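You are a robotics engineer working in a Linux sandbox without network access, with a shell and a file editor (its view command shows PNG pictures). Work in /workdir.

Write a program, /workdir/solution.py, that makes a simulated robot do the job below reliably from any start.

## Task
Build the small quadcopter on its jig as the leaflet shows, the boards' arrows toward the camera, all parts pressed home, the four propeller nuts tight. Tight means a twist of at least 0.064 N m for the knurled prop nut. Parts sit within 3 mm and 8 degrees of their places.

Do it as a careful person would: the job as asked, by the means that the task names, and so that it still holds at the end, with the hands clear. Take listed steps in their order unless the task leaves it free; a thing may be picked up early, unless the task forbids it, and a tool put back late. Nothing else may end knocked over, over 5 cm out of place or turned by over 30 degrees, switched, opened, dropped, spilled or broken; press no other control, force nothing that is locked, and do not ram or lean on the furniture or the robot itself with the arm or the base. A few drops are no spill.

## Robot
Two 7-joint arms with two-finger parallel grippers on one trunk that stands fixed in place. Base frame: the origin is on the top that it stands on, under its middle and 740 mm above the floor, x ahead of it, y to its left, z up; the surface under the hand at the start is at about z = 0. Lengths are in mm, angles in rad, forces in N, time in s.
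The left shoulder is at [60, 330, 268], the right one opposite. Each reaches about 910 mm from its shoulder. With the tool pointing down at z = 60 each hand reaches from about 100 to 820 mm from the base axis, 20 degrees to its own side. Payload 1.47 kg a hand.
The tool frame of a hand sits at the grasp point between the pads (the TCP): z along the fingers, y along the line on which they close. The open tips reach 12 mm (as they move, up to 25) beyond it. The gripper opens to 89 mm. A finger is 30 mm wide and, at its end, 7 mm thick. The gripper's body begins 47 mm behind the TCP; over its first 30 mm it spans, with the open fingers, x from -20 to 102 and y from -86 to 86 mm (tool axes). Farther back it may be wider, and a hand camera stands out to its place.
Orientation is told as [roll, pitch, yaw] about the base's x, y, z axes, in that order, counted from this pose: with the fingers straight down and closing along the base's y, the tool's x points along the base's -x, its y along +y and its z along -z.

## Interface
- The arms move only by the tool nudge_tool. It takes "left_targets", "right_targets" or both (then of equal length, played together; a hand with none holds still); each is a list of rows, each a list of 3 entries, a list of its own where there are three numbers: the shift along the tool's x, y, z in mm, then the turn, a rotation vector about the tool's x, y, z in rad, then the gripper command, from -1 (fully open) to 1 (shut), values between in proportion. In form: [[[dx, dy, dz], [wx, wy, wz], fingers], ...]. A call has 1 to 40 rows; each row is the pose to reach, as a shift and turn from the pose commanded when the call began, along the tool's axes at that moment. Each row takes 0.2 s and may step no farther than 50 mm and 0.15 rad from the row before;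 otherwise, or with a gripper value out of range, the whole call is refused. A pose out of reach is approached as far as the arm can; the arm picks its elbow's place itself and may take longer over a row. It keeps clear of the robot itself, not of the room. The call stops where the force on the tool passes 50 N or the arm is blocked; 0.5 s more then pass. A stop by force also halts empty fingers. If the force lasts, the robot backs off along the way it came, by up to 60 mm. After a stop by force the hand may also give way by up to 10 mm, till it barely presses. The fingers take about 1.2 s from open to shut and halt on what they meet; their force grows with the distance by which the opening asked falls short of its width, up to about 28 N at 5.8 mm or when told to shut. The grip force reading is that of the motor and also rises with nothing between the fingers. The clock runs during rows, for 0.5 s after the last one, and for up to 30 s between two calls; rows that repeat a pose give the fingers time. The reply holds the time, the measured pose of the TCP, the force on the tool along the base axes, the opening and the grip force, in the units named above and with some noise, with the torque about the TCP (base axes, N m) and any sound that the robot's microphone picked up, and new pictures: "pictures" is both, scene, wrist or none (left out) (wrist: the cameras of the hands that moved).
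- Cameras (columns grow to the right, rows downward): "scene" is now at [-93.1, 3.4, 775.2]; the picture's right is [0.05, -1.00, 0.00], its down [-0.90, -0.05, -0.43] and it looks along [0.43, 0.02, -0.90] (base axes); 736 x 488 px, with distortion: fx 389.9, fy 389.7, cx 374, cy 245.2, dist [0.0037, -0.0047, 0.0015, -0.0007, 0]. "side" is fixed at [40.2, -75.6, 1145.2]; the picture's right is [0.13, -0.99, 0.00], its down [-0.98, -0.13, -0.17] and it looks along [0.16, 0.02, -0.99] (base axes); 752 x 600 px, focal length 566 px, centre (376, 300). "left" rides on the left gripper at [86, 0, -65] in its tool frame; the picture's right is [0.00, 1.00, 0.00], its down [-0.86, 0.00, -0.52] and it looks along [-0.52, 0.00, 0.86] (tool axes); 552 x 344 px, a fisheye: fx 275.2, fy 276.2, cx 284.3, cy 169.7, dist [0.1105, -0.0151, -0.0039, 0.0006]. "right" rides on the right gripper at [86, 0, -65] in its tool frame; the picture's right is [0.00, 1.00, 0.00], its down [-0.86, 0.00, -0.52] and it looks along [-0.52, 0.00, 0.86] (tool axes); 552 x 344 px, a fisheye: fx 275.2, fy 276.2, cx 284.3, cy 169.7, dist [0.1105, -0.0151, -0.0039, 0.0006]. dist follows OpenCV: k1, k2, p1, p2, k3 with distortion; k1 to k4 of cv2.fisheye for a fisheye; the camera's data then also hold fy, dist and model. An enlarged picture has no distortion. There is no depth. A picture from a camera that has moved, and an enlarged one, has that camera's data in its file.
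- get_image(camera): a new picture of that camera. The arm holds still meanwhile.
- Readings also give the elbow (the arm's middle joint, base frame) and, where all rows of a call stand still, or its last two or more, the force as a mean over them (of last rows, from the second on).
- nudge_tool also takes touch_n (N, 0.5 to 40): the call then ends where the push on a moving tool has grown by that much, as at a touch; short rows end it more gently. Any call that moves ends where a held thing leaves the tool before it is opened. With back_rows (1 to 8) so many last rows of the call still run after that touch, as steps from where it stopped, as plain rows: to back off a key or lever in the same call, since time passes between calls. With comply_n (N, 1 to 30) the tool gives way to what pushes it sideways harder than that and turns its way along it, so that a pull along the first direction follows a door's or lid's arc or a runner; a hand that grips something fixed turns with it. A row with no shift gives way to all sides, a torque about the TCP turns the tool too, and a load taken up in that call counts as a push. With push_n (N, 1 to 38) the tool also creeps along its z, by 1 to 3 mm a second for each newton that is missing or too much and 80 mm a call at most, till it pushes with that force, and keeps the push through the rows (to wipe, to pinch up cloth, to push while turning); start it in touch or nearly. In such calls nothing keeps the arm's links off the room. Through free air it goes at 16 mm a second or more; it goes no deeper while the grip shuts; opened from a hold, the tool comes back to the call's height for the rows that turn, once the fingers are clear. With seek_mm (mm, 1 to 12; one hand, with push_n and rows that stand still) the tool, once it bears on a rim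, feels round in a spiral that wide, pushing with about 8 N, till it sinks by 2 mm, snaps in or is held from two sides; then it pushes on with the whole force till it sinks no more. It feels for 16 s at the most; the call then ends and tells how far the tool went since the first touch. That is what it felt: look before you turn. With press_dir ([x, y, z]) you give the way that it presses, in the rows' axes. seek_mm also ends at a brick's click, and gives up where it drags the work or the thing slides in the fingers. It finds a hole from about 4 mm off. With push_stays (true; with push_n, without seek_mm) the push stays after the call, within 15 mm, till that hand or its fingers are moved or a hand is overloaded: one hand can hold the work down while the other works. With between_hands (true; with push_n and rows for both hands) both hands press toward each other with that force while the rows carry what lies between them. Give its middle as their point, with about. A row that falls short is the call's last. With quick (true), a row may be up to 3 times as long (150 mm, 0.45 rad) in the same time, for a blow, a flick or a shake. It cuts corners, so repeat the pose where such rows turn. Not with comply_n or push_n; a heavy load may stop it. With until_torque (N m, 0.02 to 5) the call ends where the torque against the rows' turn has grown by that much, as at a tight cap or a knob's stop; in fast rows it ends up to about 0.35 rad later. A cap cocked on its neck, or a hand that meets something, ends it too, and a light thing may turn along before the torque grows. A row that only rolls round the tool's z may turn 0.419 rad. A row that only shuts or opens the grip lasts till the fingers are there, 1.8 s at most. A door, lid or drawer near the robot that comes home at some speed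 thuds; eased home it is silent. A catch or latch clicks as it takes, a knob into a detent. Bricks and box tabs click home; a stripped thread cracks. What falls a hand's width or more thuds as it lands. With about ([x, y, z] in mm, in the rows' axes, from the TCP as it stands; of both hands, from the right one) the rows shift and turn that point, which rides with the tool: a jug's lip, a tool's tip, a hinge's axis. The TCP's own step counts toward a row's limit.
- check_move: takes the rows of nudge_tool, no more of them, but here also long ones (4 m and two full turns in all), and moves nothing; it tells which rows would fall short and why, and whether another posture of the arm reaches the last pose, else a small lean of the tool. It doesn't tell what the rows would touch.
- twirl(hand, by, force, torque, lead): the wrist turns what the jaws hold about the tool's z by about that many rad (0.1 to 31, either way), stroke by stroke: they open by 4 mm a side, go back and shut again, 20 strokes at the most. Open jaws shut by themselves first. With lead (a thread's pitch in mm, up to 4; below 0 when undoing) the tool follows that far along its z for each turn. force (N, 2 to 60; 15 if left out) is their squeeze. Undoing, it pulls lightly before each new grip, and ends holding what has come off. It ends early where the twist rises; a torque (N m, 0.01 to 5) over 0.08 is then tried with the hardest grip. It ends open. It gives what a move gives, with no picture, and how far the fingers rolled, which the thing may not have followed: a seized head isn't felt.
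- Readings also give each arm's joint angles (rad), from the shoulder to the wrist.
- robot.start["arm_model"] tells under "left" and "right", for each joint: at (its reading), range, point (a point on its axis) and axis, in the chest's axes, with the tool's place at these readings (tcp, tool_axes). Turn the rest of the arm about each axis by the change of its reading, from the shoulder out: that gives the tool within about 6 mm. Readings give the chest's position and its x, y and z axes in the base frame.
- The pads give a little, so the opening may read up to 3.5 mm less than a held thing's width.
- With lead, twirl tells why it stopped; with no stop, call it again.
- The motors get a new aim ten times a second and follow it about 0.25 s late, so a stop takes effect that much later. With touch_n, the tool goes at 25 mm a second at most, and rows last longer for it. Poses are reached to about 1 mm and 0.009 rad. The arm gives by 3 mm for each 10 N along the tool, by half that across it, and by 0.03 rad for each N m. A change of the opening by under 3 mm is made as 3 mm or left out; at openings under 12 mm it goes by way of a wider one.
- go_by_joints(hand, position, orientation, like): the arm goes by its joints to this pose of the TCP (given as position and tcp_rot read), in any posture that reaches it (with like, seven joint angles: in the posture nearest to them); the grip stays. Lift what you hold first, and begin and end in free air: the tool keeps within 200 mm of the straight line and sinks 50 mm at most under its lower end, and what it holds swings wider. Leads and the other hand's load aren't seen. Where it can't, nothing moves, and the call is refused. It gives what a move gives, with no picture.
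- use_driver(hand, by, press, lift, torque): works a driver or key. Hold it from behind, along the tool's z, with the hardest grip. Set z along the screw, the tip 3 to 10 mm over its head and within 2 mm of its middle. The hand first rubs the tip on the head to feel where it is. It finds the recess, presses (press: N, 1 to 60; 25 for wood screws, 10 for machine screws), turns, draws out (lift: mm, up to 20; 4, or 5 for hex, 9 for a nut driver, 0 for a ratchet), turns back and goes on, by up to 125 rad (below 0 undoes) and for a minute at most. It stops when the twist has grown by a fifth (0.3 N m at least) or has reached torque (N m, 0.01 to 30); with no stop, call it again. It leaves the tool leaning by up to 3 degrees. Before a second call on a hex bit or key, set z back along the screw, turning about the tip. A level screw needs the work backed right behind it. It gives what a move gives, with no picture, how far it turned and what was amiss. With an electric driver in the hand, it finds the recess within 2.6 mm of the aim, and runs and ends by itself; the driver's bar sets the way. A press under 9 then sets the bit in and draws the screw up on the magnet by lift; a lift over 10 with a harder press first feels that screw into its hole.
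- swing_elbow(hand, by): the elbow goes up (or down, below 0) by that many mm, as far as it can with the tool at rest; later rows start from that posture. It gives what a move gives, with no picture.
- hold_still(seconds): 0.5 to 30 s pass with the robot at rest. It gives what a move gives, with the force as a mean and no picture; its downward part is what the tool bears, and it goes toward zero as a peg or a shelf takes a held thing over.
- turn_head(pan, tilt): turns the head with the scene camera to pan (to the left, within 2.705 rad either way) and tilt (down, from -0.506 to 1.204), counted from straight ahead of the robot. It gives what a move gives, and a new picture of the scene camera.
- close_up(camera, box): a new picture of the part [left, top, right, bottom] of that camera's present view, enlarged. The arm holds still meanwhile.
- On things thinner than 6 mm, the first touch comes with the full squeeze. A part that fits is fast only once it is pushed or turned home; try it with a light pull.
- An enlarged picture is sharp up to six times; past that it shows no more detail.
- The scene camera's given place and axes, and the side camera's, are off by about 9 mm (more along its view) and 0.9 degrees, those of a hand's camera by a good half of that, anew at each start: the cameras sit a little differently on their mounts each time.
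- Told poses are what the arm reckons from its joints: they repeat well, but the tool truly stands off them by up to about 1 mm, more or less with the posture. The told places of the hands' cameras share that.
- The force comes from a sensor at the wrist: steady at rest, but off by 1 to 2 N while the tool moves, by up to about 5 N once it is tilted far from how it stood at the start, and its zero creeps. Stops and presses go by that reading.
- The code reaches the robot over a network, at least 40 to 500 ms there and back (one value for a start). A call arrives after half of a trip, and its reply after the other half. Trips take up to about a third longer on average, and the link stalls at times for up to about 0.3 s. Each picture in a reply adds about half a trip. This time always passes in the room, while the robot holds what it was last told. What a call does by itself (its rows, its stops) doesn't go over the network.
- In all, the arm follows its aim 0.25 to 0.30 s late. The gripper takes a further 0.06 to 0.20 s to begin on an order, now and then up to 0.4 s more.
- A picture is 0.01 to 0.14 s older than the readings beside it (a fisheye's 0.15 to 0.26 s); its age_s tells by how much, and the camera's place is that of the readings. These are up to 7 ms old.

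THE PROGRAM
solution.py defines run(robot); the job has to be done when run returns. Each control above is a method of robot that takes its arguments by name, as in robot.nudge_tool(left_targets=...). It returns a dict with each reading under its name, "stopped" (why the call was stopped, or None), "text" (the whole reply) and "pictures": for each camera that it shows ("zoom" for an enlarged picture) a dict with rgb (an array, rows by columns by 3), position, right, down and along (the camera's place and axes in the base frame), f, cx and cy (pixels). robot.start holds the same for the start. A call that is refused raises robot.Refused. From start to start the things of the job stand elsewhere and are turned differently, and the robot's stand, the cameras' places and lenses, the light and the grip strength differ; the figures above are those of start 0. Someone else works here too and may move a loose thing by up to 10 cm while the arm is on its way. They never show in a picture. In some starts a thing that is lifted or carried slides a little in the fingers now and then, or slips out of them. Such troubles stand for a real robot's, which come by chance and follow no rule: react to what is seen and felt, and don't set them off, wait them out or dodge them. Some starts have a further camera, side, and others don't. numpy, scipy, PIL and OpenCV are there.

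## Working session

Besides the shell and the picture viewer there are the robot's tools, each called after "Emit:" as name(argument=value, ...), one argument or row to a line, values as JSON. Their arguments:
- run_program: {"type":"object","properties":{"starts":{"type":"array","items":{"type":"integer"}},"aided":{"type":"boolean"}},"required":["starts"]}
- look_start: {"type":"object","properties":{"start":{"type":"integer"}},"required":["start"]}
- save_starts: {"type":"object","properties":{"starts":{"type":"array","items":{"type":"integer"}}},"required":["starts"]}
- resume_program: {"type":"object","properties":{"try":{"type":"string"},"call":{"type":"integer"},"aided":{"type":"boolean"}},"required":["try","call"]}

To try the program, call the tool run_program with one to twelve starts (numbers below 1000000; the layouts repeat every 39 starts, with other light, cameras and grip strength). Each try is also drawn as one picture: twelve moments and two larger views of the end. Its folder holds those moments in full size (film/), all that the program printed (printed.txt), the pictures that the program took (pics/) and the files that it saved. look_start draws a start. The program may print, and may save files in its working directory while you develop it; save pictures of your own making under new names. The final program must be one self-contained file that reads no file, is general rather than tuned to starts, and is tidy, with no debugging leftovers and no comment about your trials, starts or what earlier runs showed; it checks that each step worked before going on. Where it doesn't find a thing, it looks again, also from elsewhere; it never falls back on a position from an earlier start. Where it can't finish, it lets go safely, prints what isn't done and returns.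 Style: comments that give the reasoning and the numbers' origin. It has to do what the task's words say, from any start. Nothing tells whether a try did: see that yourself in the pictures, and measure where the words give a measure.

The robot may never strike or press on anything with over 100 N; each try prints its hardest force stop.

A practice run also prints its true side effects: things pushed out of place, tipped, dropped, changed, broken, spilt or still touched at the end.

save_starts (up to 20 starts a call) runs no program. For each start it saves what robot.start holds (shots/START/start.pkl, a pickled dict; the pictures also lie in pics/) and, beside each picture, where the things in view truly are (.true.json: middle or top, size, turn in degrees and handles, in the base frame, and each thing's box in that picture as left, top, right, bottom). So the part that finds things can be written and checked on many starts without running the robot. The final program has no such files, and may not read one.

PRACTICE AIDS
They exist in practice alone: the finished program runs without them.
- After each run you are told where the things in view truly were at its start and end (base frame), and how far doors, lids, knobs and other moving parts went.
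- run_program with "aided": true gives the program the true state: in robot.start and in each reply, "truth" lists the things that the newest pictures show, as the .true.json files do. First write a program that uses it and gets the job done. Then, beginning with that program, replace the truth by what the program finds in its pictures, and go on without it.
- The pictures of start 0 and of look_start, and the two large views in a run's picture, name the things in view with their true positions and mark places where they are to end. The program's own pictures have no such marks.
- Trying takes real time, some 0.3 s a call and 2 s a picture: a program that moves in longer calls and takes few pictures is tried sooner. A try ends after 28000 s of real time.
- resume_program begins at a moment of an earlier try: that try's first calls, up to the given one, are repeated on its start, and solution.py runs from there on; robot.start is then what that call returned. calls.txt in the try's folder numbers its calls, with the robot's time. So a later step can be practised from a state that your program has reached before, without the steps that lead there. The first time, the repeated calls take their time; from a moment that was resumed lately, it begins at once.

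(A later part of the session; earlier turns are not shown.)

```bash
cd /workdir; cat src/55_room.py src/58_moving.py
```

```text
# ---------------------------------------------------------------------------------------------
# What stands where, and how near a hand would come to it.
# ---------------------------------------------------------------------------------------------

# In a close view true parts match with 0.5 to 0.9, from the head with 0.4 and more.
# Chance likenesses seldom reach 0.45.
LEAST_MERIT, FAIR_MERIT, SURE_MERIT = 0.3, 0.42, 0.55
TALLEST_LOOSE = 32          # a guard
TALLEST_NEAR = 90           # the boxes by the leaflet (80) and the finished quadcopter (88)

# The workplace round the jig, x toward the robot and y to its right. The table's edge lies 395 mm
# before the jig and the wall as far behind it. The neighbouring places begin 450 mm to its left
# and 570 mm to its right, and their charts, 260 mm tall, a little farther out.
WORKPLACE = np.array([[-320, -460], [390, 560]])
BOUNDS = [box(200, 4000, 0, 2000, (-480, 0)), box(500, 1000, 0, 275, (-200, -1045)),
          box(400, 1000, 0, 275, (-300, 1085))]


class Room:
    """The jig's surroundings. place is the frame's rough pose with x toward the robot."""

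    def __init__(self, place, leaflet, bases):
        self.frame = place
        self.table = place @ shift(z=-FRAME_HEIGHT)
        self.loose = []                     # Parts on the table
        self.mounted = []                   # Parts on the frame, in the frame's own axes
        self.rack = {}                      # solids under the propellers that were seen on pegs
        self.leaflet = placed(LEAFLET, leaflet)
        # The head's post, and each arm's flange, column and plugs; above them the shoulders swing.
        self.plinths = [cylinder(106, 0, 10), cylinder(66, 0, 268), box(50, 36, 0, 290)]
        for x, y, _ in bases:
            self.plinths += [cylinder(128, 0, 10, (x, y)), cylinder(100, 0, 160, (x, y)), box(60, 60, 0, 55, (x - 75, y))]
        self.robot = self.plinths + [box(60, 44, 250, 330)]
        for x, y, _ in bases:
            self.robot += [cylinder(130, 150, 200, (x, y)), cylinder(200, 200, 340, (x, y))]
        # The leaflet is only known from afar, so it counts as 5 mm nearer.
        self.tall = placed(LEAFLET, leaflet @ shift(5)) + self.robot + placed(BOUNDS, self.table)
        self.fixed_cloud = cloud_of(FRAME + JIG)
        self.overviews, self.last_sight = [], None

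    def add(self, part):
        self.loose.append(part)
        if part.kind in PROPELLERS and part.pose[2, 3] > PEG_HEIGHT - 3 and part.merit > 0.5:
            self.rack[tuple(np.rint(part.pose[:2, 3] / 25))] = cylinder(92, 0, 8.5, part.pose[:2, 3])

    def assembly(self):
        """The frame with what is mounted, in its own axes."""
        return FRAME + [solid for part in self.mounted for solid in part.shape()]

    def on_table(self, points):
        """Which points lie where a part of the kit could."""
        local = carry(inverse(self.table), points)[:, :2]
        inside = np.all((local > WORKPLACE[0]) & (local < WORKPLACE[1]), axis=1)
        solids = self.robot + placed(JIG[:1], self.frame)
        return inside & (np.min([solid.distance(points * [1, 1, 0] + [0, 0, 4]) for solid in solids], axis=0) > 5)

    def table_points(self, pitch):
        points = carry(self.table, grid_of(*(np.arange(*span, pitch) for span in WORKPLACE.T), [0]))
        return points[self.on_table(points)]

    def needed(self, kind):
        return sum(seat.kind is kind for seat in SEATS) - sum(part.kind is kind for part in self.mounted)

    def wanting(self):
        """The kinds of which fewer have been seen for sure than are still needed."""
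        return [kind for kind in KINDS
                if sum(part.kind is kind and part.merit > SURE_MERIT for part in self.loose) < self.needed(kind)]

    def likely(self):
        """The loose parts, without the doubtful sightings that exceed the number still needed."""
        return [part for part in self.loose if part.merit > SURE_MERIT or self.needed(part.kind) > sum(
            other.kind is part.kind and other.merit > part.merit for other in self.loose)]

    def cloud_near(self, point, without=()):
        """Points on all low things that a hand at this point could meet."""
        clouds = [carry(self.frame, cloud) for cloud in [self.fixed_cloud] + [p.cloud() for p in self.mounted]]
        clouds += [part.cloud() for part in self.likely() if part not in without]
        clouds += [cloud_of([solid], 5) for solid in self.rack.values()]
        points = np.vstack(clouds)
        # The hand widens upward, so tall things count from farther off.
        return points[np.hypot(*(points - point)[:, :2].T) < 70 + 2.5 * points[:, 2]]

    def masked(self, view):
        """Where a view shows the quadcopter, its jig, the leaflet or the robot."""
        return view.covered(placed(self.assembly() + JIG, self.frame) + self.leaflet + self.plinths + view.screens, 1)

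    @staticmethod
    def bare(view):
        return cv2.morphologyEx(view.tint("wood").astype(np.uint8), cv2.MORPH_CLOSE, np.ones((5, 5))) > 0

    def known(self, view):
        """Where a view shows bare table, the rack or a loose part that has been found."""
        solids = [solid for part in self.likely() for solid in part.shape()]
        return self.bare(view) | view.covered(solids + list(self.rack.values()), 3)

    def sight(self, view):
        """A view with the masks of where it shows nothing unknown, and where it is blocked."""
        fixed = view.covered(placed(self.assembly() + JIG, self.frame) + self.leaflet, 3)
        return view, self.known(view) | fixed, view.covered(view.screens, 2)

    def seen_free(self, points):
        """Which points a camera has looked through. For low ones the newest sight decides."""
        free = np.zeros(len(points), bool)
        for view, clear, _ in self.overviews:
            free |= view.lookup(clear, points)
        if self.last_sight:
            view, clear, hidden = self.last_sight
            free &= ~view.lookup(~hidden, points) | (points[:, 2] > TALLEST_LOOSE)
            free |= view.lookup(clear & ~hidden, points)
        return free

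    def gap_to_tall(self, points):
        return min(solid.distance(points).min() for solid in self.tall)

    def clearance(self, points):
        """How far these points of a hand and its load are from all that they could meet in passing."""
        return min(points[:, 2].min() - TALLEST_NEAR + 5, self.gap_to_tall(points))

    def risk(self, tool, opening, closed, cloud):
        """What it costs to have the hand at this pose among the points of cloud; inf: it would hit."""
        solids, points = hand_model(opening, closed)
        points, cloud = carry(tool, points), carry(inverse(tool), cloud)
        near = np.inf
        if points[:, 2].min() < 0:
            return np.inf
        for solid in solids:
            close = cloud[np.abs(cloud[:, 2] - solid.pose[2, 3]) < np.linalg.norm(solid.half) + 10]
            near = min(near, solid.distance(close).min(initial=np.inf))
            if near < 0.6:
                return np.inf
        far = self.gap_to_tall(points)
        if far < 2:
            return np.inf
        unseen = ~self.seen_free(points[points[:, 2] < TALLEST_NEAR])
        return 10 * np.exp(-near / 2.5) + 10 * np.exp(-far / 15) + 0.25 * unseen.sum()


# ---------------------------------------------------------------------------------------------
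# Getting about. One arm works at a time, while the other waits aside.
# ---------------------------------------------------------------------------------------------

ARM_CHANGE_COST = 4


class Mover:
    def __init__(self, robot):
        self.arms = [Arm(robot, "left"), Arm(robot, "right")]
        self.active = None                  # the arm that is not parked
        self.room = None                    # known after the first look round
        self.failed = []                    # (arm, tool pose) that turned out not to work

    @staticmethod
    def parking(arm):
        """A pose high up beside the robot, out of the head's sight and the other arm's way."""
        side = np.sign(arm.kin.base[1])
        return shift(*(arm.kin.base + [-34, 430 * side, 400])) @ turn(z=0.05 * side) @ FINGERS_DOWN

    def use(self, arm):
        """Makes this the working arm (or none) and parks the other."""
        if self.active not in (None, arm):
            self.travel(self.active, self.parking(self.active))
        self.active = arm

    @staticmethod
    def hand_points(arm, load=None):
        """Points on the hand and on its load, in the tool frame."""
        points = hand_model(10 * int(arm.opening / 10 + 1), 20)[1][::2]
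        return points if load is None else np.vstack([points, load[::4]])

    def lifted(self, arm, tool, load=None):
        """The pose above this one at which hand and load pass over all low things."""
        lowest = carry(tool, self.hand_points(arm, load))[:, 2].min()
        return shift(z=max(0.0, TALLEST_NEAR + 13 - lowest)) @ tool

    def workable(self, arm, tool):
        """Whether the arm can take this pose and rise from it."""
        for other, pose in self.failed:
            if (other is arm and np.linalg.norm((pose - tool)[:2, 3]) < 30
                    and np.linalg.norm(as_step(inverse(pose) @ tool)[3:]) < 0.5):
                return False
        poses = tool, self.lifted(arm, tool)
        if any(arm.kin.posture(pose) is None for pose in poses):
            return False
        # The robot keeps a box round the open hand, 135 mm to its corners, off its own body.
        near_body = min(solid.distance(carry(tool, [[0, 0, -60]]))[0] for solid in self.room.robot) < 150
        return not near_body or all(arm.is_allowed(pose) for pose in poses)

    def arm_cost(self, arm, tool):
        """Changing arms and long turns take time; the ends of the reach and the other arm cramp it."""
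        cost = 0.3 * abs(wrap(heading(tool) - heading(arm.aim))) if arm is self.active else ARM_CHANGE_COST
        for other in self.arms:
            reach = np.hypot(*(tool[:3, 3] - other.kin.base)[:2])
            cost += max(0, 250 - reach) / 20 + max(0, reach - 620) / 25 if other is arm else max(0, 260 - reach) / 14
        return cost

    @staticmethod
    def routes(arm, goal):
        """Ways to a goal as lists of poses: the direct one, then ever higher ones, also drawn in."""
        def drawn_in(pose):
            out = (pose[:3, 3] - arm.kin.base) * [1, 1, 0]
            return shift(*(380 * unit(out) - out)) @ pose

        yield [goal]
        for height in (190, 260, 340, 410):
            first, last = (shift(z=max(0.0, height - pose[2, 3])) @ pose for pose in (arm.aim, goal))
            yield from ([last, goal], [first, goal], [first, last, goal], [first, drawn_in(first), last, goal],
                        [first, drawn_in(last), last, goal], [first, drawn_in(first), drawn_in(last), last, goal])

    def legs(self, arm, route, points, least):
        """(pose, posture) for each leg of a route, or None if it passes nearer to something than least.

        Short and upright legs go in a straight line and have no posture; the others go by the joints.
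        """
        legs, here, now = [], arm.aim, arm.q
        shares = np.linspace(0.06, 0.94, 12)
        for pose in route:
            way, step, q = (pose - here)[:3, 3], as_step(inverse(here) @ pose), arm.kin.posture(pose)
            if q is None:
                return None
            straight = np.linalg.norm(way[:2]) < 70 and np.linalg.norm(step[3:]) < 0.3 and abs(q[6] - now[6]) < 1.5
            passed = (here @ as_pose(share * step) if straight else arm.kin.forward(now + share * (q - now))[0]
                      for share in shares)
            if any(self.room.clearance(carry(tool, points)) < least for tool in passed):
                return None
            if np.abs(step).max() > 1e-3:
                legs.append((pose, None if straight else q))
            here, now = pose, q
        return legs

    def travel(self, arm, goal, load=None):
        """Lifts the hand and brings it to a pose in free air."""
        start = self.lifted(arm, arm.aim, load)
        if start[2, 3] > arm.aim[2, 3] + 6 and not arm.glide(start, pace=30):
            raise Trouble(f"the {arm.side} hand was stopped on its way up")
        points = self.hand_points(arm, load)
        # Where start or goal lie close to something, the way need not keep farther off than they do.
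        least = min([8] + [self.room.clearance(carry(pose, points)) - 3 for pose in (arm.aim, goal)])
        plans = (self.legs(arm, route, points, least) for route in self.routes(arm, goal))
        for legs in itertools.islice((legs for legs in plans if legs is not None), 3):
            if all(arm.glide(pose) if q is None else arm.swing(pose, q) for pose, q in legs):
                return
            if arm.reply["stopped"]:
                break
        self.failed.append((arm, goal))
        raise Trouble(f"the {arm.side} hand did not get through")
```

```bash
cd /workdir; cat src/60_seeing.py src/70_planning.py
```

```text
# ---------------------------------------------------------------------------------------------
# Looking: the head's camera finds things, the hands' cameras measure them.
# ---------------------------------------------------------------------------------------------

LOOK_HEIGHT = 135           # of the TCP for a look from above


class Lookout:
    """Keeps the Room up to date."""

    def __init__(self, robot, mover):
        self.robot, self.mover, self.room = robot, mover, None
        self.head_view = None
        self.scene_correction, self.scene_wood = np.eye(4), WOOD_RATIOS
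        self.unexplored = np.zeros((0, 3))  # points of the table that no camera has made out
        self.dismissed = []                 # sightings of the head that a close look did not bear out

    # The first look round

    def scene_tiles(self, points, count):
        """count by count overlapping enlargements of where the head sees these points."""
        pixels = self.head_view.project(points)
        low, high = np.clip([pixels.min(0), pixels.max(0)], 0, self.head_view.size)
        step = (high - low) / (count + 0.25)
        corners = (low + step * index for index in itertools.product(range(count), repeat=2))
        boxes = (np.r_[corner, np.minimum(corner + 1.25 * step, high)] for corner in corners)
        return [self.robot.close_up(camera="scene", box=box.tolist())["pictures"]["zoom"] for box in boxes]

    def spot_frame(self):
        """Finds the frame with the head's camera, turning the head if need be; gives pose and picture."""
        pan, tilt = self.robot.start["head pan, tilt"]
        for more_pan, more_tilt in ((0, 0), (0, -0.25), (0.6, -0.1), (-0.6, -0.1)):
            picture = self.robot.turn_head(pan=pan + more_pan, tilt=tilt + more_tilt)["pictures"]["scene"]
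            self.scene_wood = wood_colour(picture["rgb"])[2]
            self.head_view = View(picture, wood=self.scene_wood)
            doubled = dict(picture, rgb=cv2.resize(picture["rgb"], None, fx=2, fy=2, interpolation=cv2.INTER_CUBIC),
                           **{key: 2 * picture[key] for key in ("f", "cx", "cy")})
            rough = find_frame(View(doubled, wood=self.scene_wood))[1]
            if rough is not None:
                picture, = self.scene_tiles(carry(rough, ring_of(140, 0)), 1)
                merit, frame = find_frame(View(picture, wood=self.scene_wood))
                if merit > LEAST_MERIT:
                    return frame, picture
        raise Trouble("the frame is not to be seen")

    def survey(self):
        """Finds the frame, the leaflet and the parts."""
        mover = self.mover
        for arm in mover.arms:
            # The hands start high up, so they can swing aside at once.
            arm.swing(mover.parking(arm), arm.kin.posture(mover.parking(arm)))
        rough, picture = self.spot_frame()
        leaflet = find_leaflet(self.head_view, rough)
        self.room = mover.room = Room(rough, leaflet, [arm.kin.base for arm in mover.arms])
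        for arm in mover.arms:
            mover.travel(arm, mover.parking(arm))
        tiles = self.scene_tiles(self.room.table_points(40), 3)
        self.take_up(min(mover.arms, key=lambda arm: mover.arm_cost(arm, rough)))
        # The frame as the hand measured it tells how the head's camera is off.
        view, frame = View(picture), self.room.frame
        start = rough if frame[0, 0] < 0 else rough @ turn(z=np.pi)
        seen = refine([view], FRAME, frame, (6, 6, 9, 0.012, 0.012, 0.012), view.pose, start, (3, 2, 1.5, 1, 1, 0.7))
        self.scene_correction = frame @ inverse(seen.pose)
        self.take_in_scene(tiles)

    def frame_shots(self, arm, height, angles):
        """(tool pose, picture) of the frame with the hand turned by each of these angles."""
        place, shots = self.room.frame[:3, 3], []
        above = shift(*place[:2], height) @ turn(z=np.arctan2(*(place - arm.kin.base)[1::-1]))
        for angle, aside in zip(angles, (35, -35, 35, -35)):
            tools = (above @ shift(-nearer, aside) @ turn(z=angle + np.pi) @ FINGERS_DOWN for nearer in (0, 50, 100))
            for tool in (tool for tool in tools if self.mover.workable(arm, tool)):
                with contextlib.suppress(Trouble):
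                    self.mover.travel(arm, tool)
                    shots.append((arm.pose, arm.photo(place, 120)))
                    break
        return shots

    def take_up(self, arm):
        """Makes this the working arm. The first time, finds how its camera sits, and the frame.

        Four pictures with the hand turned tell the two apart; where they fail, four more are taken.
        """
        room = self.room
        self.mover.use(arm)
        if arm.frame is not None:
            return
        shots = self.frame_shots(arm, 160, (-2.3, -0.8, 0.8, 2.3))
        found = (hand_eye(shots, room.assembly(), room.frame)
                 or hand_eye(shots + self.frame_shots(arm, 210, (1.8, 0.4, -0.4, -1.8)), room.assembly(), room.frame))
        if found is None:
            raise Trouble(f"the {arm.side} hand's camera cannot make out the frame")
        arm.mount, arm.frame = found
        arm.wood = np.median([wood_colour(picture["rgb"])[2] for _, picture in shots], axis=0)
        room.frame = arm.frame

    # Keeping track of the loose parts

    def take_in(self, views, kinds, barred=()):
        """Looks for these kinds in the views, and forgets parts that are not where they were."""
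        room, found, shown = self.room, [], []
        masks = [room.masked(view) for view in views]
        for (view, masked), part in itertools.product(zip(views, masks), room.loose):
            if view.lookup(~masked, part.cloud()[::10]).mean() > 0.8:
                merit, pose = locate(view, part.kind, swivelled(part.kind, part.pose, (-0.1, 0, 0.1)), 12)
                found.append(Part(part.kind, pose, merit))
                shown.append(part)
        room.loose = [part for part in room.loose if part not in shown]
        for kind in [kind for kind in KINDS if kind in kinds or any(p.kind is kind and p.merit < 0.5 for p in found)]:
            for view, masked in zip(views, masks):
                found += sightings(view, kind, lambda points: room.on_table(points) & ~view.lookup(masked, points))
        # A large part that convinces goes first, since a patch on it may look like a small one.
        for part in sorted(found, key=lambda part: -part.merit - (part.merit > FAIR_MERIT and part.kind.radius > 25)):
            rivals = room.loose + [other for other in barred if other.kind is part.kind]
            if (part.merit > LEAST_MERIT and room.on_table(part.centre()[None])[0]
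                    and not any(overlap(part, other) for other in rivals)):
                room.add(part)

    def take_in_scene(self, tiles):
        room = self.room
        views = [View(picture, self.scene_correction, wood=self.scene_wood) for picture in tiles]
        self.take_in(views, KINDS, self.dismissed)
        room.overviews, room.last_sight = [room.sight(view) for view in views], None
        points = room.table_points(12)
        self.unexplored = points[~np.any([view.lookup(room.known(view), points) for view in views], axis=0)]

    def look_down_on(self, point, dislike=lambda direction, slant: 0.0, height=LOOK_HEIGHT):
        """Brings a hand camera over a point and gives its arm.

        dislike rates the direction from the point to the camera and how slanted the sight is.
        """
        mover, options = self.mover, []
        for arm, yaw, back in itertools.product(mover.arms, np.arange(16) * np.pi / 8, (0, 60, -50, 125)):
            tool = shift(point[0], point[1], height) @ turn(z=yaw) @ FINGERS_DOWN @ shift(back)
            slant = np.arctan2(86 + back, height + 65)
            options.append((mover.arm_cost(arm, tool) + abs(back) / 40 + dislike(yaw + np.pi, slant), arm, tool))
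        possible = ((arm, tool) for _, arm, tool in sorted(options, key=lambda option: option[0])
                    if self.room.clearance(carry(tool, mover.hand_points(arm))) > 15
                    and not any(solid.hides(np.array([point]), carry(tool, HAND_CAMERA[:3, 3]))[0]
                                for solid in self.room.tall)
                    and mover.workable(arm, tool))
        for arm, tool in itertools.islice(possible, 4):
            try:
                self.take_up(arm)
                mover.travel(arm, tool)
                return arm
            except Trouble as trouble:
                print(f"Trying another view: {trouble}.")
        raise Trouble("no hand camera gets there")

    def look_round(self, arm, point, radius, kind):
        view = arm.view(point, radius)
        self.take_in([view], [kind] + self.room.wanting())
        self.room.last_sight = self.room.sight(view)

    def explore(self, kind):
        """Looks with a hand at the largest patch of table, near the jig, that has not been made out."""
        points = self.unexplored
        near = spatial.KDTree(points).query_ball_point(points, 90)
        best = np.argmax([len(patch) for patch in near] - np.linalg.norm(points - self.room.frame[:3, 3], axis=1) / 5)
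        self.unexplored = np.delete(points, near[best], axis=0)
        try:
            self.look_round(self.look_down_on(points[best], height=220), points[best], 140, kind)
        except Trouble as trouble:
            print(f"A patch of the table stays unseen: {trouble}.")

    def find(self, kind):
        """A loose part of this kind, measured.

        If none is known, the head looks again. Then come the doubtful sightings, and the patches
        of the table that the head cannot make out; and all that once more.
        """
        mover, scans = self.mover, 0
        for _ in range(80):
            known = [part for part in self.room.loose if part.kind is kind and (scans or part.merit > FAIR_MERIT)]
            if known:
                try:
                    return self.examine(min(known, key=lambda part: mover.arm_cost(mover.active or mover.arms[0], part.pose)
                                            - 100 * min(part.merit, SURE_MERIT)))
                except Trouble as trouble:
                    print(f"Looking on: {trouble}.")
            elif scans and len(self.unexplored):
                self.explore(kind)
            elif scans < 2:
                self.dismissed = [] if scans else self.dismissed
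                mover.use(None)
                self.take_in_scene(self.scene_tiles(self.room.table_points(40), 3))
                scans += 1
            else:
                break
        raise Hopeless(f"no {kind.name} is to be seen")

    def examine(self, part):
        """Measures a loose part and its surroundings from close by; gives it as it is now."""
        if part.measured:
            return part
        kind, place = part.kind, part.centre()
        try:
            arm = self.look_down_on(place, self.dislike_for(part, []))
            self.look_round(arm, place, 110, kind)
            found = [other for other in self.room.loose
                     if other.kind is kind and other.merit > FAIR_MERIT
                     and np.linalg.norm(other.centre() - place) < 25]
            if not found:
                raise Trouble(f"the {kind.name} is not where it was seen")
            part, views = found[0], []
            for _ in range(4):
                if views:
                    arm = self.look_down_on(part.centre(), self.dislike_for(part, views))
                views.append(arm.view(part.centre(), kind.radius + 10))
                if measure(part, views):
                    part.measured = True
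                    return part
            raise Trouble(f"the {kind.name} cannot be made out")
        except Trouble:
            self.dismissed.append(part)
            self.room.loose = [other for other in self.room.loose if other.kind is not kind or not overlap(other, part)]
            raise

    @staticmethod
    def dislike_for(part, views):
        """Another look should come from another side; the receiver's LED shows in a slanted one."""
        earlier = [np.arctan2(*(view.eye - part.centre())[1::-1]) for view in views]
        face = np.arctan2(part.pose[1, 1], part.pose[0, 1])

        def dislike(direction, slant):
            cost = sum(4 * np.cos(direction - other) for other in earlier)
            if part.kind is RECEIVER and lean(part.pose) > 1:
                cost += 4 * abs(np.cos(2 * (direction - face))) + 10 * abs(slant - 0.65)
            return cost
        return dislike




# ---------------------------------------------------------------------------------------------
# Choosing how to take a part and where to set it.
# ---------------------------------------------------------------------------------------------

MARGINS = (5.0, 0.0), (2.5, 3.0)    # room for each finger beside the part, and what it costs
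RELEASE_MARGIN = 2.5
TIPPED = np.radians(12)             # a part stood up is let go this far from upright; it rights itself
EASY_COST = 14                      # beyond it, a way round by a free spot of the table is weighed too
FINISHED_RADIUS = 135               # of the quadcopter with its guards
ANTENNA_HEAD = 58.2                 # from the antenna's foot to the middle of its head, where it is taken

# pose: the tool's, in the part's axes. width: the part's, between the pads.
Grip = collections.namedtuple("Grip", "cost pose width")


def finger_pose(width, x, z, tilt):
    """The tool's pose with the +x corner of its tips at (x, 0, z), tilted about y."""
    return shift(x, 0, z) @ turn(y=tilt) @ FINGERS_DOWN @ shift(FINGER_HALF_WIDTH, 0, -tip_reach(width))


def is_lying(part):
    return lean(part.pose) > 0.3


def grips_as_it_lies(part, tilts=(0.0,)):
    """The grips from above. Tilted ones reach nearer to an arm's base or the head's post."""
    kind, foot, sides, grips = part.kind, np.eye(4), part.kind.sides, []
    if is_lying(part):
        # foot is the spot of the table under the part's middle, or under the antenna's head.
        foot = shift(kind.cloud[:, 0].max(), 0, ANTENNA_HEAD if kind is ANTENNA else kind.middle[2]) @ turn(y=-np.pi / 2)
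        sides = all_round(2 if kind is ANTENNA else 4, sides[0][1], 0.9)
    for (angle, width, tips), tilt in itertools.product(sides, tilts):
        if tilt:
            # A tilted finger is centred on the part 5 mm above its low corner.
            variants = [(12 * tilt, 5 / np.tan(2 * tilt), flip) for flip in (0, np.pi)]
        else:
            # The receiver sits so near a standoff that the fingers may have to take it off centre.
            variants = [(0.2 * abs(aside), FINGER_HALF_WIDTH + aside, 0)
                        for aside in ((0, -2.5, 2.5) if kind is RECEIVER else (0,))]
        grips += [Grip(cost + (width - sides[0][1]) / 15,
                       foot @ turn(z=angle) @ finger_pose(width, corner, tips, tilt) @ turn(z=flip), width)
                  for cost, corner, flip in variants]
    return grips


def raising_grips(kind, slants):
    """The grips that stand up a part lying on its +x side; slant is the tool's angle from the part's z."""
    grips, width = [], kind.sides[0][1]
    for slant, flip in itertools.product(slants, (0, np.pi)):
        depth = kind.cloud[:, 0].max() - 0.8
        if kind is ANTENNA:
            along = ANTENNA_HEAD - depth / np.tan(2 * slant)
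        else:
            # The tips' other corner has to clear the table when the part stands.
            along = (2 * FINGER_HALF_WIDTH * np.sin(slant - TIPPED) + 0.7) / np.cos(TIPPED)
        grips.append(Grip(5 * abs(slant - slants[0]), finger_pose(width, depth, along, -slant) @ turn(z=flip), width))
    return grips


class Move:
    """An arm takes a part with a grip, opened by margin a side, and sets it at goal."""

    def __init__(self, cost, arm, part, grip, margin, goal):
        self.cost, self.arm, self.part, self.margin, self.goal = cost, arm, part, margin, goal
        self.kind, self.grip, self.width = part.kind, grip.pose, grip.width
        self.after = goal                   # how a part that is set on the table comes to rest
        self.seat = self.on_frame = None    # for a move onto the frame: the goal in the frame's axes


class Planner:
    def __init__(self, mover):
        self.mover, self.room = mover, mover.room

    def best_move(self, part, grips, goals):
        """The cheapest move of a part to one of these poses, which lie at one place; or None."""
        mover, room = self.mover, self.room
        here, there = (room.cloud_near(carry(pose, part.kind.middle), [part]) for pose in (part.pose, goals[0]))
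        picks, known, best, rivals = [], {}, None, 0
        for grip, (margin, dearer) in itertools.product(grips, MARGINS):
            tool = part.pose @ grip.pose
            cost = grip.cost + dearer + room.risk(tool, grip.width + 2 * margin, grip.width, here)
            picks += [(cost + mover.arm_cost(arm, tool), arm, grip, margin) for arm in mover.arms if cost < np.inf]

        def setting_cost(arm, grip, goal):
            tool = goal @ grip.pose
            key = grip.width, *np.rint(tool[:3] * [20, 20, 20, 1]).ravel()
            if key not in known:
                known[key] = room.risk(tool, grip.width + 2 * RELEASE_MARGIN, grip.width, there)
            return known[key] + mover.arm_cost(arm, tool) - ARM_CHANGE_COST * (arm is not mover.active)

        for cost, arm, grip, margin in sorted(picks, key=lambda pick: pick[0]):
            if best and (cost > best.cost or rivals > 5):
                break
            if not mover.workable(arm, part.pose @ grip.pose):
                continue
            rivals += best is not None
            for more, goal in sorted(((setting_cost(arm, grip, goal), goal) for goal in goals), key=lambda e: e[0]):
                if cost + more >= (best.cost if best else np.inf):
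                    break
                if mover.workable(arm, goal @ grip.pose):
                    best = Move(cost + more, arm, part, grip, margin, goal)
        return best

    def to_seat(self, part, seat):
        """The move onto a seat. The antenna is taken on a slant, so that the hand can raise it."""
        grips = raising_grips(part.kind, (0.55, 0.68)) if is_lying(part) else grips_as_it_lies(part)
        move = self.best_move(part, grips, [self.room.frame @ pose for pose in seat.poses])
        if move:
            move.seat, move.on_frame = seat, inverse(self.room.frame) @ move.goal
        return move

    def free_spots(self, part):
        """The table's roomiest spots in easy reach, apart from one another."""
        mover, room = self.mover, self.room
        points = room.table_points(12)
        taken = np.vstack([points[~room.seen_free(points)]] + [other.cloud()[::10] for other in room.likely()])
        from_frame = np.linalg.norm(points - room.frame[:3, 3], axis=1)
        roominess = np.min([spatial.KDTree(taken[:, :2]).query(points[:, :2])[0], from_frame - FINISHED_RADIUS]
                           + [solid.distance(points) for solid in room.rack.values()]
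                           + [solid.distance(points) - 60 for solid in room.tall], axis=0)
        costs = from_frame / 150 - np.minimum(roominess, 90) / 8
        # Beside and behind the head's post the arms hardly get through.
        costs[(roominess < part.kind.radius + 12) | (points[:, 0] < 140)] = np.inf
        for i in np.flatnonzero(costs < np.inf):
            costs[i] += min(mover.arm_cost(arm, shift(*points[i])) for arm in mover.arms)
        for _ in range(5):
            spot = points[costs.argmin()]
            if costs.min() < np.inf:
                yield spot * [1, 1, 0]
            costs[np.linalg.norm(points - spot, axis=1) < 90] = np.inf

    def to_table(self, part, seat=None, stand_up=False):
        """A move to a free spot. With a seat, the part can go on from there, which counts in the cost."""
        kind = part.kind
        if stand_up:
            edge = shift(kind.cloud[:, 0].max())
            grips, let_go, rest = raising_grips(kind, (0.7, 0.83)), edge @ turn(y=TIPPED) @ inverse(edge), np.eye(4)
        else:
            grips = grips_as_it_lies(part, (0, 0.2, 0.35, 0.5, 0.65))
            let_go = rest = kind.rests[0] if is_lying(part) else np.eye(4)
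        for spot in self.free_spots(part):
            origin = shift(*-carry(rest, kind.middle)[:2])
            places = [shift(*spot) @ turn(z=angle) @ origin for angle in np.arange(12) * np.pi / 6]
            while places:
                move = self.best_move(part, grips, [place @ let_go for place in places])
                if move is None:
                    break
                move.after = move.goal @ inverse(let_go) @ rest
                onward = self.cost_from(part, move.after, seat) if seat else 0
                if onward < 2 * EASY_COST:
                    move.cost += onward
                    return move
                places = [place for place in places if not np.allclose(place @ let_go, move.goal)]
        return None

    def direct_move(self, part, seat):
        """The move to the seat, or the one that stands the part up if it has to stand first."""
        if is_lying(part) and part.kind is not ANTENNA:
            return self.to_table(part, seat, stand_up=True)
        return self.to_seat(part, seat)

    def cost_from(self, part, pose, seat):
        """What the way to its seat would cost if the part lay at this pose."""
        now, part.pose = part.pose, pose
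        move = self.direct_move(part, seat)
        part.pose = now
        return move.cost if move else np.inf

    def next_move(self, part, seat):
        """The move that brings a part to its seat, or nearer to that; or None."""
        move = self.direct_move(part, seat)
        if move is None or move.cost > EASY_COST:
            detour = self.to_table(part, seat)
            if detour and (move is None or detour.cost < move.cost - 6):
                move = detour
        return move

    def neighbours(self, part, within):
        """The loose parts that lie within that many mm of this one, seen from above; the nearest first."""
        tree = spatial.KDTree(part.cloud()[:, :2])
        gaps = [(tree.query(other.cloud()[:, :2], distance_upper_bound=within)[0].min(), other)
                for other in self.room.likely() if other is not part and self.room.needed(other.kind)]
        return [other for gap, other in sorted(gaps, key=lambda entry: entry[0]) if gap < within]

    def crowding(self, seat):
        """The loose parts that a part on this seat would touch or shut in."""
        future = Part(seat.kind, self.room.frame @ seat.poses[0])
        touched, near = self.neighbours(future, 4), self.neighbours(future, 25)
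        self.room.mounted.append(Part(seat.kind, seat.poses[0]))
        crowded = [other for other in near
                   if other in touched or not self.best_move(other, grips_as_it_lies(other), [other.pose])]
        self.room.mounted.pop()
        return crowded
```

```bash
cd /workdir; cat src/75_handling.py src/80_job.py dev/hooks.py
```

```text
# ---------------------------------------------------------------------------------------------
# Handling a part: every step is checked by the fingers, the wrist's force or a picture.
# ---------------------------------------------------------------------------------------------

TIGHT = 0.064               # N m, as the task asks
THREAD_PITCH = 0.8          # of the M5 shafts


class Hands:
    def __init__(self, mover, lookout):
        self.mover, self.lookout, self.room = mover, lookout, mover.room
        self.held = None                    # the Move whose part has left the table and not arrived

    # Taking and carrying

    @staticmethod
    def holds(move):
        """The pads give, so the opening reads up to 3.5 mm under the part's width."""
        if move.arm.squeeze < 8:
            move.arm.set_opening(0)
        return -4.5 < move.arm.width - move.width < 1.5

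    def check_hold(self, move):
        if not self.holds(move):
            raise Trouble(f"the {move.kind.name} has slipped out")

    def ban(self, move, tool, reason):
        """Keeps the planner from choosing this pose of the hand again."""
        self.mover.failed.append((move.arm, tool))
        raise Trouble(reason)

    def pick(self, move):
        arm, part, kind = move.arm, move.part, move.kind
        tool, opening = part.pose @ move.grip, move.width + 2 * move.margin
        part.measured = False               # whatever happens now, it needs a new look afterwards
        self.lookout.take_up(arm)
        self.mover.travel(arm, self.mover.lifted(arm, tool))
        if not arm.can_glide(tool):
            self.ban(move, tool, f"the {arm.side} arm cannot get down to the {kind.name}")
        # A last look from just above, in the posture of the grasp, takes out the arm's own error
        # and shows whether someone has moved the part meanwhile.
        tips = carry(tool, hand_model(move.width, move.width)[1])[:, 2].min()
        rise = max(part.cloud()[:, 2].max(), 20) + 12 - tips
        if not arm.glide(arm.aim, shift(z=rise) @ tool, opening=opening, pace=25):
            self.ban(move, tool, f"the hand was stopped above the {kind.name}")
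        view = arm.view(part.centre(), kind.radius + 8)
        slack = 1.5, 1.5, 0.2, 0.002, 0.002, 0.01 if kind.period else 0.001
        fit = best_fit(view, kind.shape, [part.pose], 4, slack)
        if fit.share < 0.5:
            raise Trouble(f"the {kind.name} has moved")
        part.pose = fit.pose
        tool = part.pose @ move.grip
        arm.glide(shift(z=rise - 7) @ tool, pace=10)
        if not arm.glide(tool, pace=2.5, touch_n=4):
            if arm.pose[2, 3] - tool[2, 3] > 2:
                self.ban(move, tool, f"the fingers met something beside the {kind.name}")
            arm.glide(shift(z=1.0) @ arm.pose)
        arm.set_opening(0)
        if not self.holds(move):
            arm.set_opening(opening)
            self.ban(move, tool, f"the fingers missed the {kind.name}")
        # The pads centre the part between them; along x and z it is where it lay.
        move.grip = move.grip @ shift(*(inverse(tool) @ arm.pose)[:3, 3] * [1, 0, 1])
        self.room.loose.remove(part)
        self.held = move
        arm.glide(shift(z=14) @ arm.aim, pace=5)
        self.check_hold(move)

    def carry_over(self, move, height):
        """Carries the part to that height above its goal."""
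        arm, tool, load = move.arm, move.goal @ move.grip, carry(inverse(move.grip), move.kind.cloud)
        self.mover.travel(arm, self.mover.lifted(arm, tool, load), load)
        self.check_hold(move)
        arrived = arm.glide(shift(z=height) @ tool, pace=5, touch_n=8)
        self.check_hold(move)
        if not arrived:
            self.ban(move, tool, f"the {move.kind.name} was stopped on its way down")

    @staticmethod
    def measure_grip(move, view):
        """Finds in a picture how the part sits in the fingers; it may have slid or swung there."""
        arm = move.arm
        pads, expected = arm.pose @ shift(z=tip_reach(move.width) - 5), arm.pose @ inverse(move.grip)
        poses = [shift(z=-drop) @ pads @ turn(y=swing) @ inverse(pads) @ expected
                 for drop in (0, 2, 4, 7) for swing in (0, -0.07, 0.07, -0.15, 0.15)]
        fit = best_fit(view, move.kind.shape, poses, 3, (1.0, 0.5, 0.5, 0.004, 0.008, 0.005), pads)
        if fit.share > 0.4:
            move.grip = inverse(fit.pose) @ arm.pose

    # Setting down on the table

    def put_down(self, move, insist=False):
        arm, part = move.arm, move.part
        self.carry_over(move, 25)
        self.measure_grip(move, arm.view(carry(arm.pose @ inverse(move.grip), move.kind.middle), move.kind.radius + 8))
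        tool = move.goal @ move.grip
        arm.glide(shift(z=8) @ tool, pace=10)
        if not arm.glide(shift(z=-1.5) @ tool, pace=0.8, touch_n=2.5):
            if arm.pose[2, 3] - tool[2, 3] > 4 and not insist:
                self.ban(move, tool, f"something lies under the {move.kind.name}")
            arm.glide(shift(z=0.5) @ arm.pose)
        arm.set_opening(move.width + 2 * move.margin)
        self.held, part.pose = None, move.after
        self.room.loose.append(part)
        arm.glide(shift(z=35) @ arm.aim, pace=12)

    def recover(self):
        """Empties the hand after a trouble: puts the part back, or notes where it must have fallen."""
        move = self.held
        if move is None:
            return
        arm, part = move.arm, move.part
        arm.set_opening(0)
        if self.holds(move):
            move.goal = move.after = part.pose
            try:
                self.put_down(move, insist=True)
                return
            except Trouble:
                if self.holds(move):
                    raise
        way = carry(arm.pose @ inverse(move.grip), move.kind.middle) - part.centre()
        self.room.loose.append(Part(move.kind, shift(*way[:2]) @ part.pose))
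        self.held, self.mover.failed = None, []

    # Mounting

    def align(self, move):
        """Measures the part in the fingers and its seat in one picture, so that the camera's error cancels."""
        arm, kind = move.arm, move.kind
        held = carry(arm.pose @ inverse(move.grip), kind.middle)
        view = arm.view((held + move.goal[:3, 3] + [0, 0, move.seat.entry]) / 2, max(kind.radius + 10, 36))
        self.measure_grip(move, view)
        view.screens += placed(kind.shape, arm.pose @ inverse(move.grip))
        slack = 1, 1, 0.4, 0.001, 0.001, 0.002
        frame = refine([view], self.room.assembly(), arm.frame, slack, shift(*move.goal[:3, 3])).pose
        move.goal = frame @ move.on_frame

    def height_on_seat(self, move, expected):
        """How far above its place a picture shows the part; inf if it does not show it there."""
        arm, kind = move.arm, move.kind
        view = arm.view(carry(move.goal, kind.middle), max(kind.radius + 10, 36))
        view.screens += placed(self.room.assembly(), move.goal @ inverse(move.on_frame))
        poses = [shift(z=height) @ move.goal for height in (expected, *np.arange(0, move.seat.entry + 2, 2.5))]
        fit = best_fit(view, kind.shape, poses, 1.5, (0.5, 0.5, 1.5, 0.01, 0.01, 0.03 if kind.period else 0.001))
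        return fit.pose[2, 3] - move.goal[2, 3] if fit.share > 0.4 else np.inf

    def clear_of(self, move, height):
        """Lifts the open fingers till their tips are that high above the part's place."""
        rise = move.goal[2, 3] + height - move.arm.lowest()
        if rise > 1:
            move.arm.glide(shift(z=rise) @ move.arm.aim, pace=8)

    def insert(self, move):
        """Leads the part onto its seat and lets go. Tells whether it has snapped in already.

        A picture is least sure along its sight, so further tries are shifted that way.
        """
        arm, seat, kind = move.arm, move.seat, move.kind
        self.carry_over(move, seat.entry + 14)
        for offset in (0, 0, 1.2, -1.2, 2.4, -2.4):
            self.align(move)
            tool = shift(*levelled(arm.aim)[:3, 0] * offset) @ move.goal @ move.grip
            arm.glide(shift(z=seat.entry + 3) @ tool, pace=5)
            # The arm gives under the push, so the aim lies deeper.
            if arm.glide(shift(z=-2 - 0.7 * seat.push) @ tool, pace=1.2, touch_n=seat.push):
                arm.glide(shift(z=arm.pose[2, 3] - tool[2, 3]) @ tool, pace=4)
            snapped = arm.heard_snap()
            self.check_hold(move)
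            if arm.pose[2, 3] - tool[2, 3] < seat.let_go:
                arm.set_opening(move.width + 2 * RELEASE_MARGIN)
                self.clear_of(move, (kind.press[1] if kind.press else kind.cloud[:, 2].max()) + 11)
                if self.height_on_seat(move, seat.rest) < seat.rest + 2.5:
                    self.held = None
                    return snapped
                arm.glide(shift(z=seat.rest) @ tool, pace=2.5, touch_n=4)
                arm.set_opening(0)
            print(f"The {kind.name} did not go down; leading it on anew.")
            arm.glide(shift(z=seat.entry + 14) @ tool, pace=5)
            self.check_hold(move)
        raise Trouble(f"the {kind.name} does not go onto its seat")

    @staticmethod
    def upright_over(move, height, opening):
        """The tool's pose with the fingers straight down and their tips that high above the part's place."""
        aside = (move.goal @ inverse(move.on_frame))[:3, 0] * move.seat.aside
        return shift(*move.goal[:3, 3] + aside + [0, 0, height + tip_reach(opening)]) @ levelled(move.arm.aim)

    def press(self, move):
        """Presses the part with the fingertips, harder step by step, till it snaps past its catch.

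        The catches take 17 to 28 N. The arm gives on a slant, so each step takes back the drift.
        """
        arm, (opening, height) = move.arm, move.kind.press
        home = self.upright_over(move, height, opening)
        arm.glide(shift(z=max(11, arm.lowest() - move.goal[2, 3] - height)) @ home, pace=15)
        arm.glide(shift(z=5.5) @ home, pace=5)
        arm.set_opening(opening)
        idle, aim = arm.force, home
        for _ in range(12):
            push = arm.force - idle
            aim = shift(*(home - arm.pose)[:2, 3] + 0.15 * push[:2], -np.clip((40 - push[2]) / 5, 1.5, 3.5)) @ aim
            arm.glide(aim, pace=1.5)
            snapped, left = arm.heard_snap(), arm.pose[2, 3] - home[2, 3]
            if snapped or arm.reply["stopped"] or (arm.force - idle)[2] > 36 or left < -5:
                break
        arm.glide(shift(z=left) @ home, pace=4)
        if arm.width > opening + 5:
            arm.set_opening(move.width + 2 * RELEASE_MARGIN)
        arm.glide(shift(z=12) @ home, pace=5)
        if not snapped and abs(left) > 3:
            raise Hopeless(f"the {move.kind.name} cannot be pressed home")

    def bears_twist(self, move):
        """Turns a nut on in small steps with the hardest grip. Tells whether it took the twist asked for."""
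        arm = move.arm
        idle = arm.twist
        arm.set_opening(0)
        for _ in range(16):
            # A step adds 0.02 to 0.1 N m on a nut that is down.
            arm.glide(*[arm.aim @ turn(z=0.012)] * 3)
            if arm.twist - idle > 1.3 * TIGHT:
                break
        tight = arm.twist - idle > 1.3 * TIGHT
        arm.set_opening(move.width + 8)
        return tight

    def spin(self, move):
        """Runs a nut down five of its six turns, in strokes over most of the last joint's range."""
        arm, end = move.arm, move.arm.kin.limits[6, 1] - 0.3
        arm.glide(self.upright_over(move, 6.5, move.width), opening=move.width + 8, pace=8)
        for _ in range(int(5.3 * np.pi / end)):
            if not (arm.roll(-end - arm.q[6], move.width + 8) and arm.roll(2 * end, 0, until_torque=TIGHT)):
                break
        arm.roll(-end / 2 - arm.q[6], move.width + 8)

    def tighten(self, move):
        """Tightens a nut. The fingers follow the thread and start anew each time, to stay off the blades."""
        arm = move.arm
        self.spin(move)
        for _ in range(6):
            arm.glide(self.upright_over(move, 6.5, move.width), opening=move.width + 8, pace=8)
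            if arm.twirl(by=31, force=15, torque=1.17 * TIGHT, lead=THREAD_PITCH):
                arm.glide(self.upright_over(move, 4, move.width), pace=8)
                if self.bears_twist(move):
                    self.clear_of(move, 25)
                    if self.height_on_seat(move, 0) < 2.5:
                        return
        raise Hopeless("the nut does not run down tight")


# ---------------------------------------------------------------------------------------------
# The job.
# ---------------------------------------------------------------------------------------------

class Job:
    def __init__(self, robot):
        self.mover = Mover(robot)
        self.lookout = Lookout(robot, self.mover)
        self.planner = self.hands = None

    def survey(self):
        self.lookout.survey()
        self.planner, self.hands = Planner(self.mover), Hands(self.mover, self.lookout)

    def clear_away(self, parts):
        """The move that takes the first of these parts that can be gripped to a free spot, or None."""
        moves = (self.planner.to_table(self.lookout.examine(part)) for part in parts)
        return next(filter(None, moves), None)

    def next_move(self, seat):
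        """The next move toward having a part on this seat. What is in the way goes first."""
        planner = self.planner
        move = self.clear_away(planner.crowding(seat))
        if move is None:
            part = self.lookout.find(seat.kind)
            leaning_on_it = [other for other in planner.neighbours(part, 2) if other.kind is ANTENNA]
            move = (self.clear_away(leaning_on_it) or planner.next_move(part, seat)
                    or self.clear_away(planner.neighbours(part, 40)))
            if move is None:
                part.measured, self.mover.failed = False, []
                raise Trouble(f"the {seat.kind.name} cannot be gripped")
        return move

    def bring(self, seat):
        """Brings a part onto a seat. Gives that move, and whether the part snapped in."""
        self.mover.failed = []
        for _ in range(20):
            try:
                move = self.next_move(seat)
                self.hands.pick(move)
                if move.seat:
                    return move, self.hands.insert(move)
                self.hands.put_down(move)
            except Trouble as trouble:
                print(f"Trying anew: {trouble}.")
                self.hands.recover()
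        raise Hopeless(f"the {seat.kind.name} cannot be brought to its seat")

    def mount(self, seat):
        move, snapped = self.bring(seat)
        if seat.kind.press and not snapped:
            self.hands.press(move)
        if seat.kind is NUT:
            self.hands.tighten(move)
        self.mover.room.mounted.append(Part(seat.kind, move.on_frame))

    def withdraw(self):
        """Sets down what is still held and parks the working arm."""
        if self.hands:
            self.hands.recover()
            self.mover.use(None)


def run(robot):
    job, to_do = Job(robot), list(SEATS)
    try:
        job.survey()
        while to_do:
            job.mount(to_do[0])
            print(f"Mounted: {to_do.pop(0).name}.")
    except (Trouble, Hopeless, robot.Refused) as reason:
        print(f"Stopping, since {reason}. Not done: {'; '.join(seat.name for seat in to_do)}.")
    try:
        job.withdraw()
    except (Trouble, robot.Refused) as reason:
        print(f"The hand is not parked, since {reason}.")


# ---- development hooks ----
import os, pickle, time, sys
np.set_printoptions(precision=2, suppress=True, linewidth=170)
os.makedirs('dbg', exist_ok=True)
LOG = open('log.txt', 'a'); START = int(os.getcwd().split('start')[-1]) if 'start' in os.getcwd() else -1
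class Logged:
    def __init__(s, robot, n=0, start=None): s._r = robot; s.n = n; s.start = start or robot.start; s.Refused = robot.Refused; s.t = 0; s.t0 = time.time(); s.truth = None
    def __getstate__(s): return {'n': s.n, 'start': s.start, 'truth': None}
    def __getattr__(s, name):
        if name.startswith('_'): raise AttributeError(name)
        f = getattr(s._r, name)
        def call(**k):
            try: r = f(**k)
            except s.Refused as e: log('REFUSED', name, e); raise
            s.n += 1
            s.t = r.get('time_s', s.t)
            if r.get('truth'): s.truth = r['truth']
            extra = [l for l in r['text'].split('\n') if l and not l.startswith(('left', 'right', 'chest', 'head', 'time_s', 'picture', 'truth')) and name not in ('close_up', 'turn_head', 'check_move') and 'every row is in reach' not in l and not ('touch_n' in k and 'has grown' in l)]
            if extra: log(name, [e[:170] for e in extra])
            if name == 'check_move' and 'short' in r['text'] and sys._getframe(1).f_code.co_name == 'can_glide': log(r['text'])
            return r
        return call
R = None
def log(*a): _print(f'[{R.n} {R.t:.0f}s {time.time()-R.t0:.0f}r]', *a, flush=True, file=LOG)
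_print = print
def print(*a):
    log('>>>>', *a)
    if not a[0].startswith('Mounted'): _print(a[0][:200])
def overlay(view, items, name):
    im = np.clip(view.rgb * min(2.5, 110 / view.rgb.mean()), 0, 255).astype(np.uint8)
    for shape, pose in items:
        for u, v in view.edges_of(shape, pose, 1.0)[1]: cv2.circle(im, (int(u * 16), int(v * 16)), 10, (0, 255, 255), -1, cv2.LINE_AA, 4)
    cv2.imwrite(f'dbg/{R.n:04d}_{name}.jpg', im[..., ::-1])
DEG = np.array([1, 1, 1, 57.3, 57.3, 57.3])
def logfit(who, fit, view, shape, pose, axes, more=''):
    ax = shift(*pose[:3, 3]) if axes is None else axes
    log(f'  fit {who} {fit.share:.2f}', as_step(inverse(ax) @ fit.pose @ inverse(pose) @ ax) * DEG, more); overlay(view, [(shape, fit.pose)], who)
_refine, _best_fit = refine, best_fit
def refine(views, shape, pose, slack, axes=None, *a, **k):
    fit = _refine(views, shape, pose, slack, axes, *a, **k); who = sys._getframe(1).f_code.co_name
    if who not in ('hand_eye', 'best_fit', '<listcomp>'): logfit(who, fit, views[-1], shape, pose, axes)
    return fit
def best_fit(view, shape, poses, reach, slack, axes=None):
    fit = _best_fit(view, shape, poses, reach, slack, axes); who = sys._getframe(1).f_code.co_name
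    kind = next(k for k in KINDS if k.shape is shape)
    logfit(who, fit, view, shape, poses[0], axes, f'colour {colour_share(view, kind, fit.pose):.2f}')
    pickle.dump(dict(pose=view.pose, kind=KINDS.index(kind), poses=poses, reach=reach, slack=slack, axes=axes, who=who, wood=view.wood,
                     screens=[(s.is_round, s.pose, s.half, s.bore, s.edges) for s in view.screens], f=view.f, centre=view.centre,
                     jpg=cv2.imencode('.png', view.rgb.astype(np.uint8))[1]), open(f'dbg/{R.n:04d}_{who}.pkl', 'wb'))
    return fit
def traced(owner, name, show):
    f = getattr(owner, name) if not isinstance(owner, dict) else owner[name]
    static = not isinstance(owner, dict) and isinstance(owner.__dict__[name], staticmethod)
    def g(*a, **k):
        t = time.time(); r = f(*a, **k); x = show(r, *a, **k)
        if x is not None: log(name, x, f'({time.time()-t:.0f}r)')
        return r
    if isinstance(owner, dict): owner[name] = g
    else: setattr(owner, name, staticmethod(g) if static else g)
def brief(p): return f"{p.kind.name[:4]}{np.rint(p.centre()).astype(int).tolist()}{p.merit*100:.0f}".replace(' ', '')
def movetext(m): return m and f"{m.arm.side} {brief(m.part)} cost {m.cost:.1f} w {m.width} margin {m.margin} lean {np.pi-lean(m.part.pose@m.grip):.2f}->{np.pi-lean(m.goal@m.grip):.2f} goal {m.goal[:3,3]} {'seat' if m.seat else 'TABLE'}"
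def glidetext(r, arm, *poses, **k):
    if 'touch_n' in k or not r:
        return f"    {'ok  ' if r else 'stop'} touch {k.get('touch_n')} off {(arm.pose - poses[-1])[:3, 3]} F {arm.reply[arm.side + '_ft_force']} w {arm.width} sq {arm.squeeze}"
    if len(poses) == 3: return f'    twist {arm.twist} w {arm.width}'
traced(globals(), 'hand_eye', lambda r, *a: 'FAILED' if r is None else (as_step(inverse(HAND_CAMERA) @ r[0] @ HAND_CAMERA) * DEG, r[1][:3, 3], round(heading(r[1]) * 57.3, 2)))
traced(globals(), 'arrow_turn', lambda r, *a: round(float(r[0]), 2))
traced(globals(), 'led_turn', lambda r, *a: round(float(r[0]), 2))
traced(Lookout, 'take_in_scene', lambda r, b, *a: ' '.join(brief(p) for p in sorted(b.room.loose, key=lambda p: p.kind.name)))
traced(Lookout, 'look_round', lambda r, b, arm, pt, *a: f'{arm.side} {np.rint(pt)} ' + ' '.join(brief(p) for p in b.room.loose if np.linalg.norm(p.centre() - pt) < 140))
traced(Job, 'next_move', lambda r, *a: movetext(r) or 'none')
traced(Hands, 'pick', lambda r, j, m: f'width {m.arm.width} force {m.arm.squeeze}')
traced(Arm, 'glide', glidetext)
traced(Arm, 'swing', lambda r, arm, pose, q: None if r else f'FAILED to {pose[:3, 3]} at {arm.pose[:3, 3]}')
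traced(Arm, 'twirl', lambda r, arm, **k: f'{r} at {arm.pose[:3, 3]}')
class P(pickle.Pickler):
    def persistent_id(s, o):
        if isinstance(o, Kind): return ('k', KINDS.index(o))
        if isinstance(o, Seat): return ('s', SEATS.index(o))
        if isinstance(o, type) and o.__name__ in globals() and globals()[o.__name__] is o: return ('c', o.__name__)
class U(pickle.Unpickler):
    def persistent_load(s, i): return KINDS[i[1]] if i[0] == 'k' else SEATS[i[1]] if i[0] == 's' else globals()[i[1]]
def checkpoint(job, i):
    room = job.mover.room
    for v in [x[0] for x in room.overviews + ([room.last_sight] if room.last_sight else [])]:
        v._fields, v._tints, v.rgb, v.smooth = {}, None, None, None
    job.lookout.head_view._fields, job.lookout.head_view._tints = {}, None
    P(open(f'dbg/state_{R.n}.pkl', 'wb')).dump((job, i))
    log('==== step', i, SEATS[i].name if i < len(SEATS) else 'end')
def begin(robot, resume):
    global R
    if resume:
        job, i = U(open(f'/workdir/runs/{resume[0]}/dbg/state_{resume[1]}.pkl', 'rb')).load(); R = job.lookout.robot
        R._r, R.Refused, R.t, R.t0 = robot, robot.Refused, 0, time.time()
        return job, i
    R = Logged(robot); job = Job(R); job.survey()
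    return job, 0
RESUME, STEPS = None, range(20)
def run(robot):
    job, first = begin(robot, RESUME)
    try:
        for i in STEPS:
            if i >= first: checkpoint(job, i); job.mount(SEATS[i])
    except (Trouble, Hopeless, robot.Refused) as reason:
        print(f'STOPPING at {i}: {reason}')
    job.withdraw(); log('==== end')
traced(Arm, 'roll', lambda r, arm, a, o, **k: f'{r} {a:.2f} q {arm.q} at {arm.pose[:3, 3]} F {arm.force} tw {arm.twist} w {arm.width}' if o == 0 or not r else None)
traced(Arm, 'is_allowed', lambda r, arm, p: None if r else f'NO {arm.side} {p[:3, 3]} z {p[:3, 2]} x {p[:3, 0]}')
```

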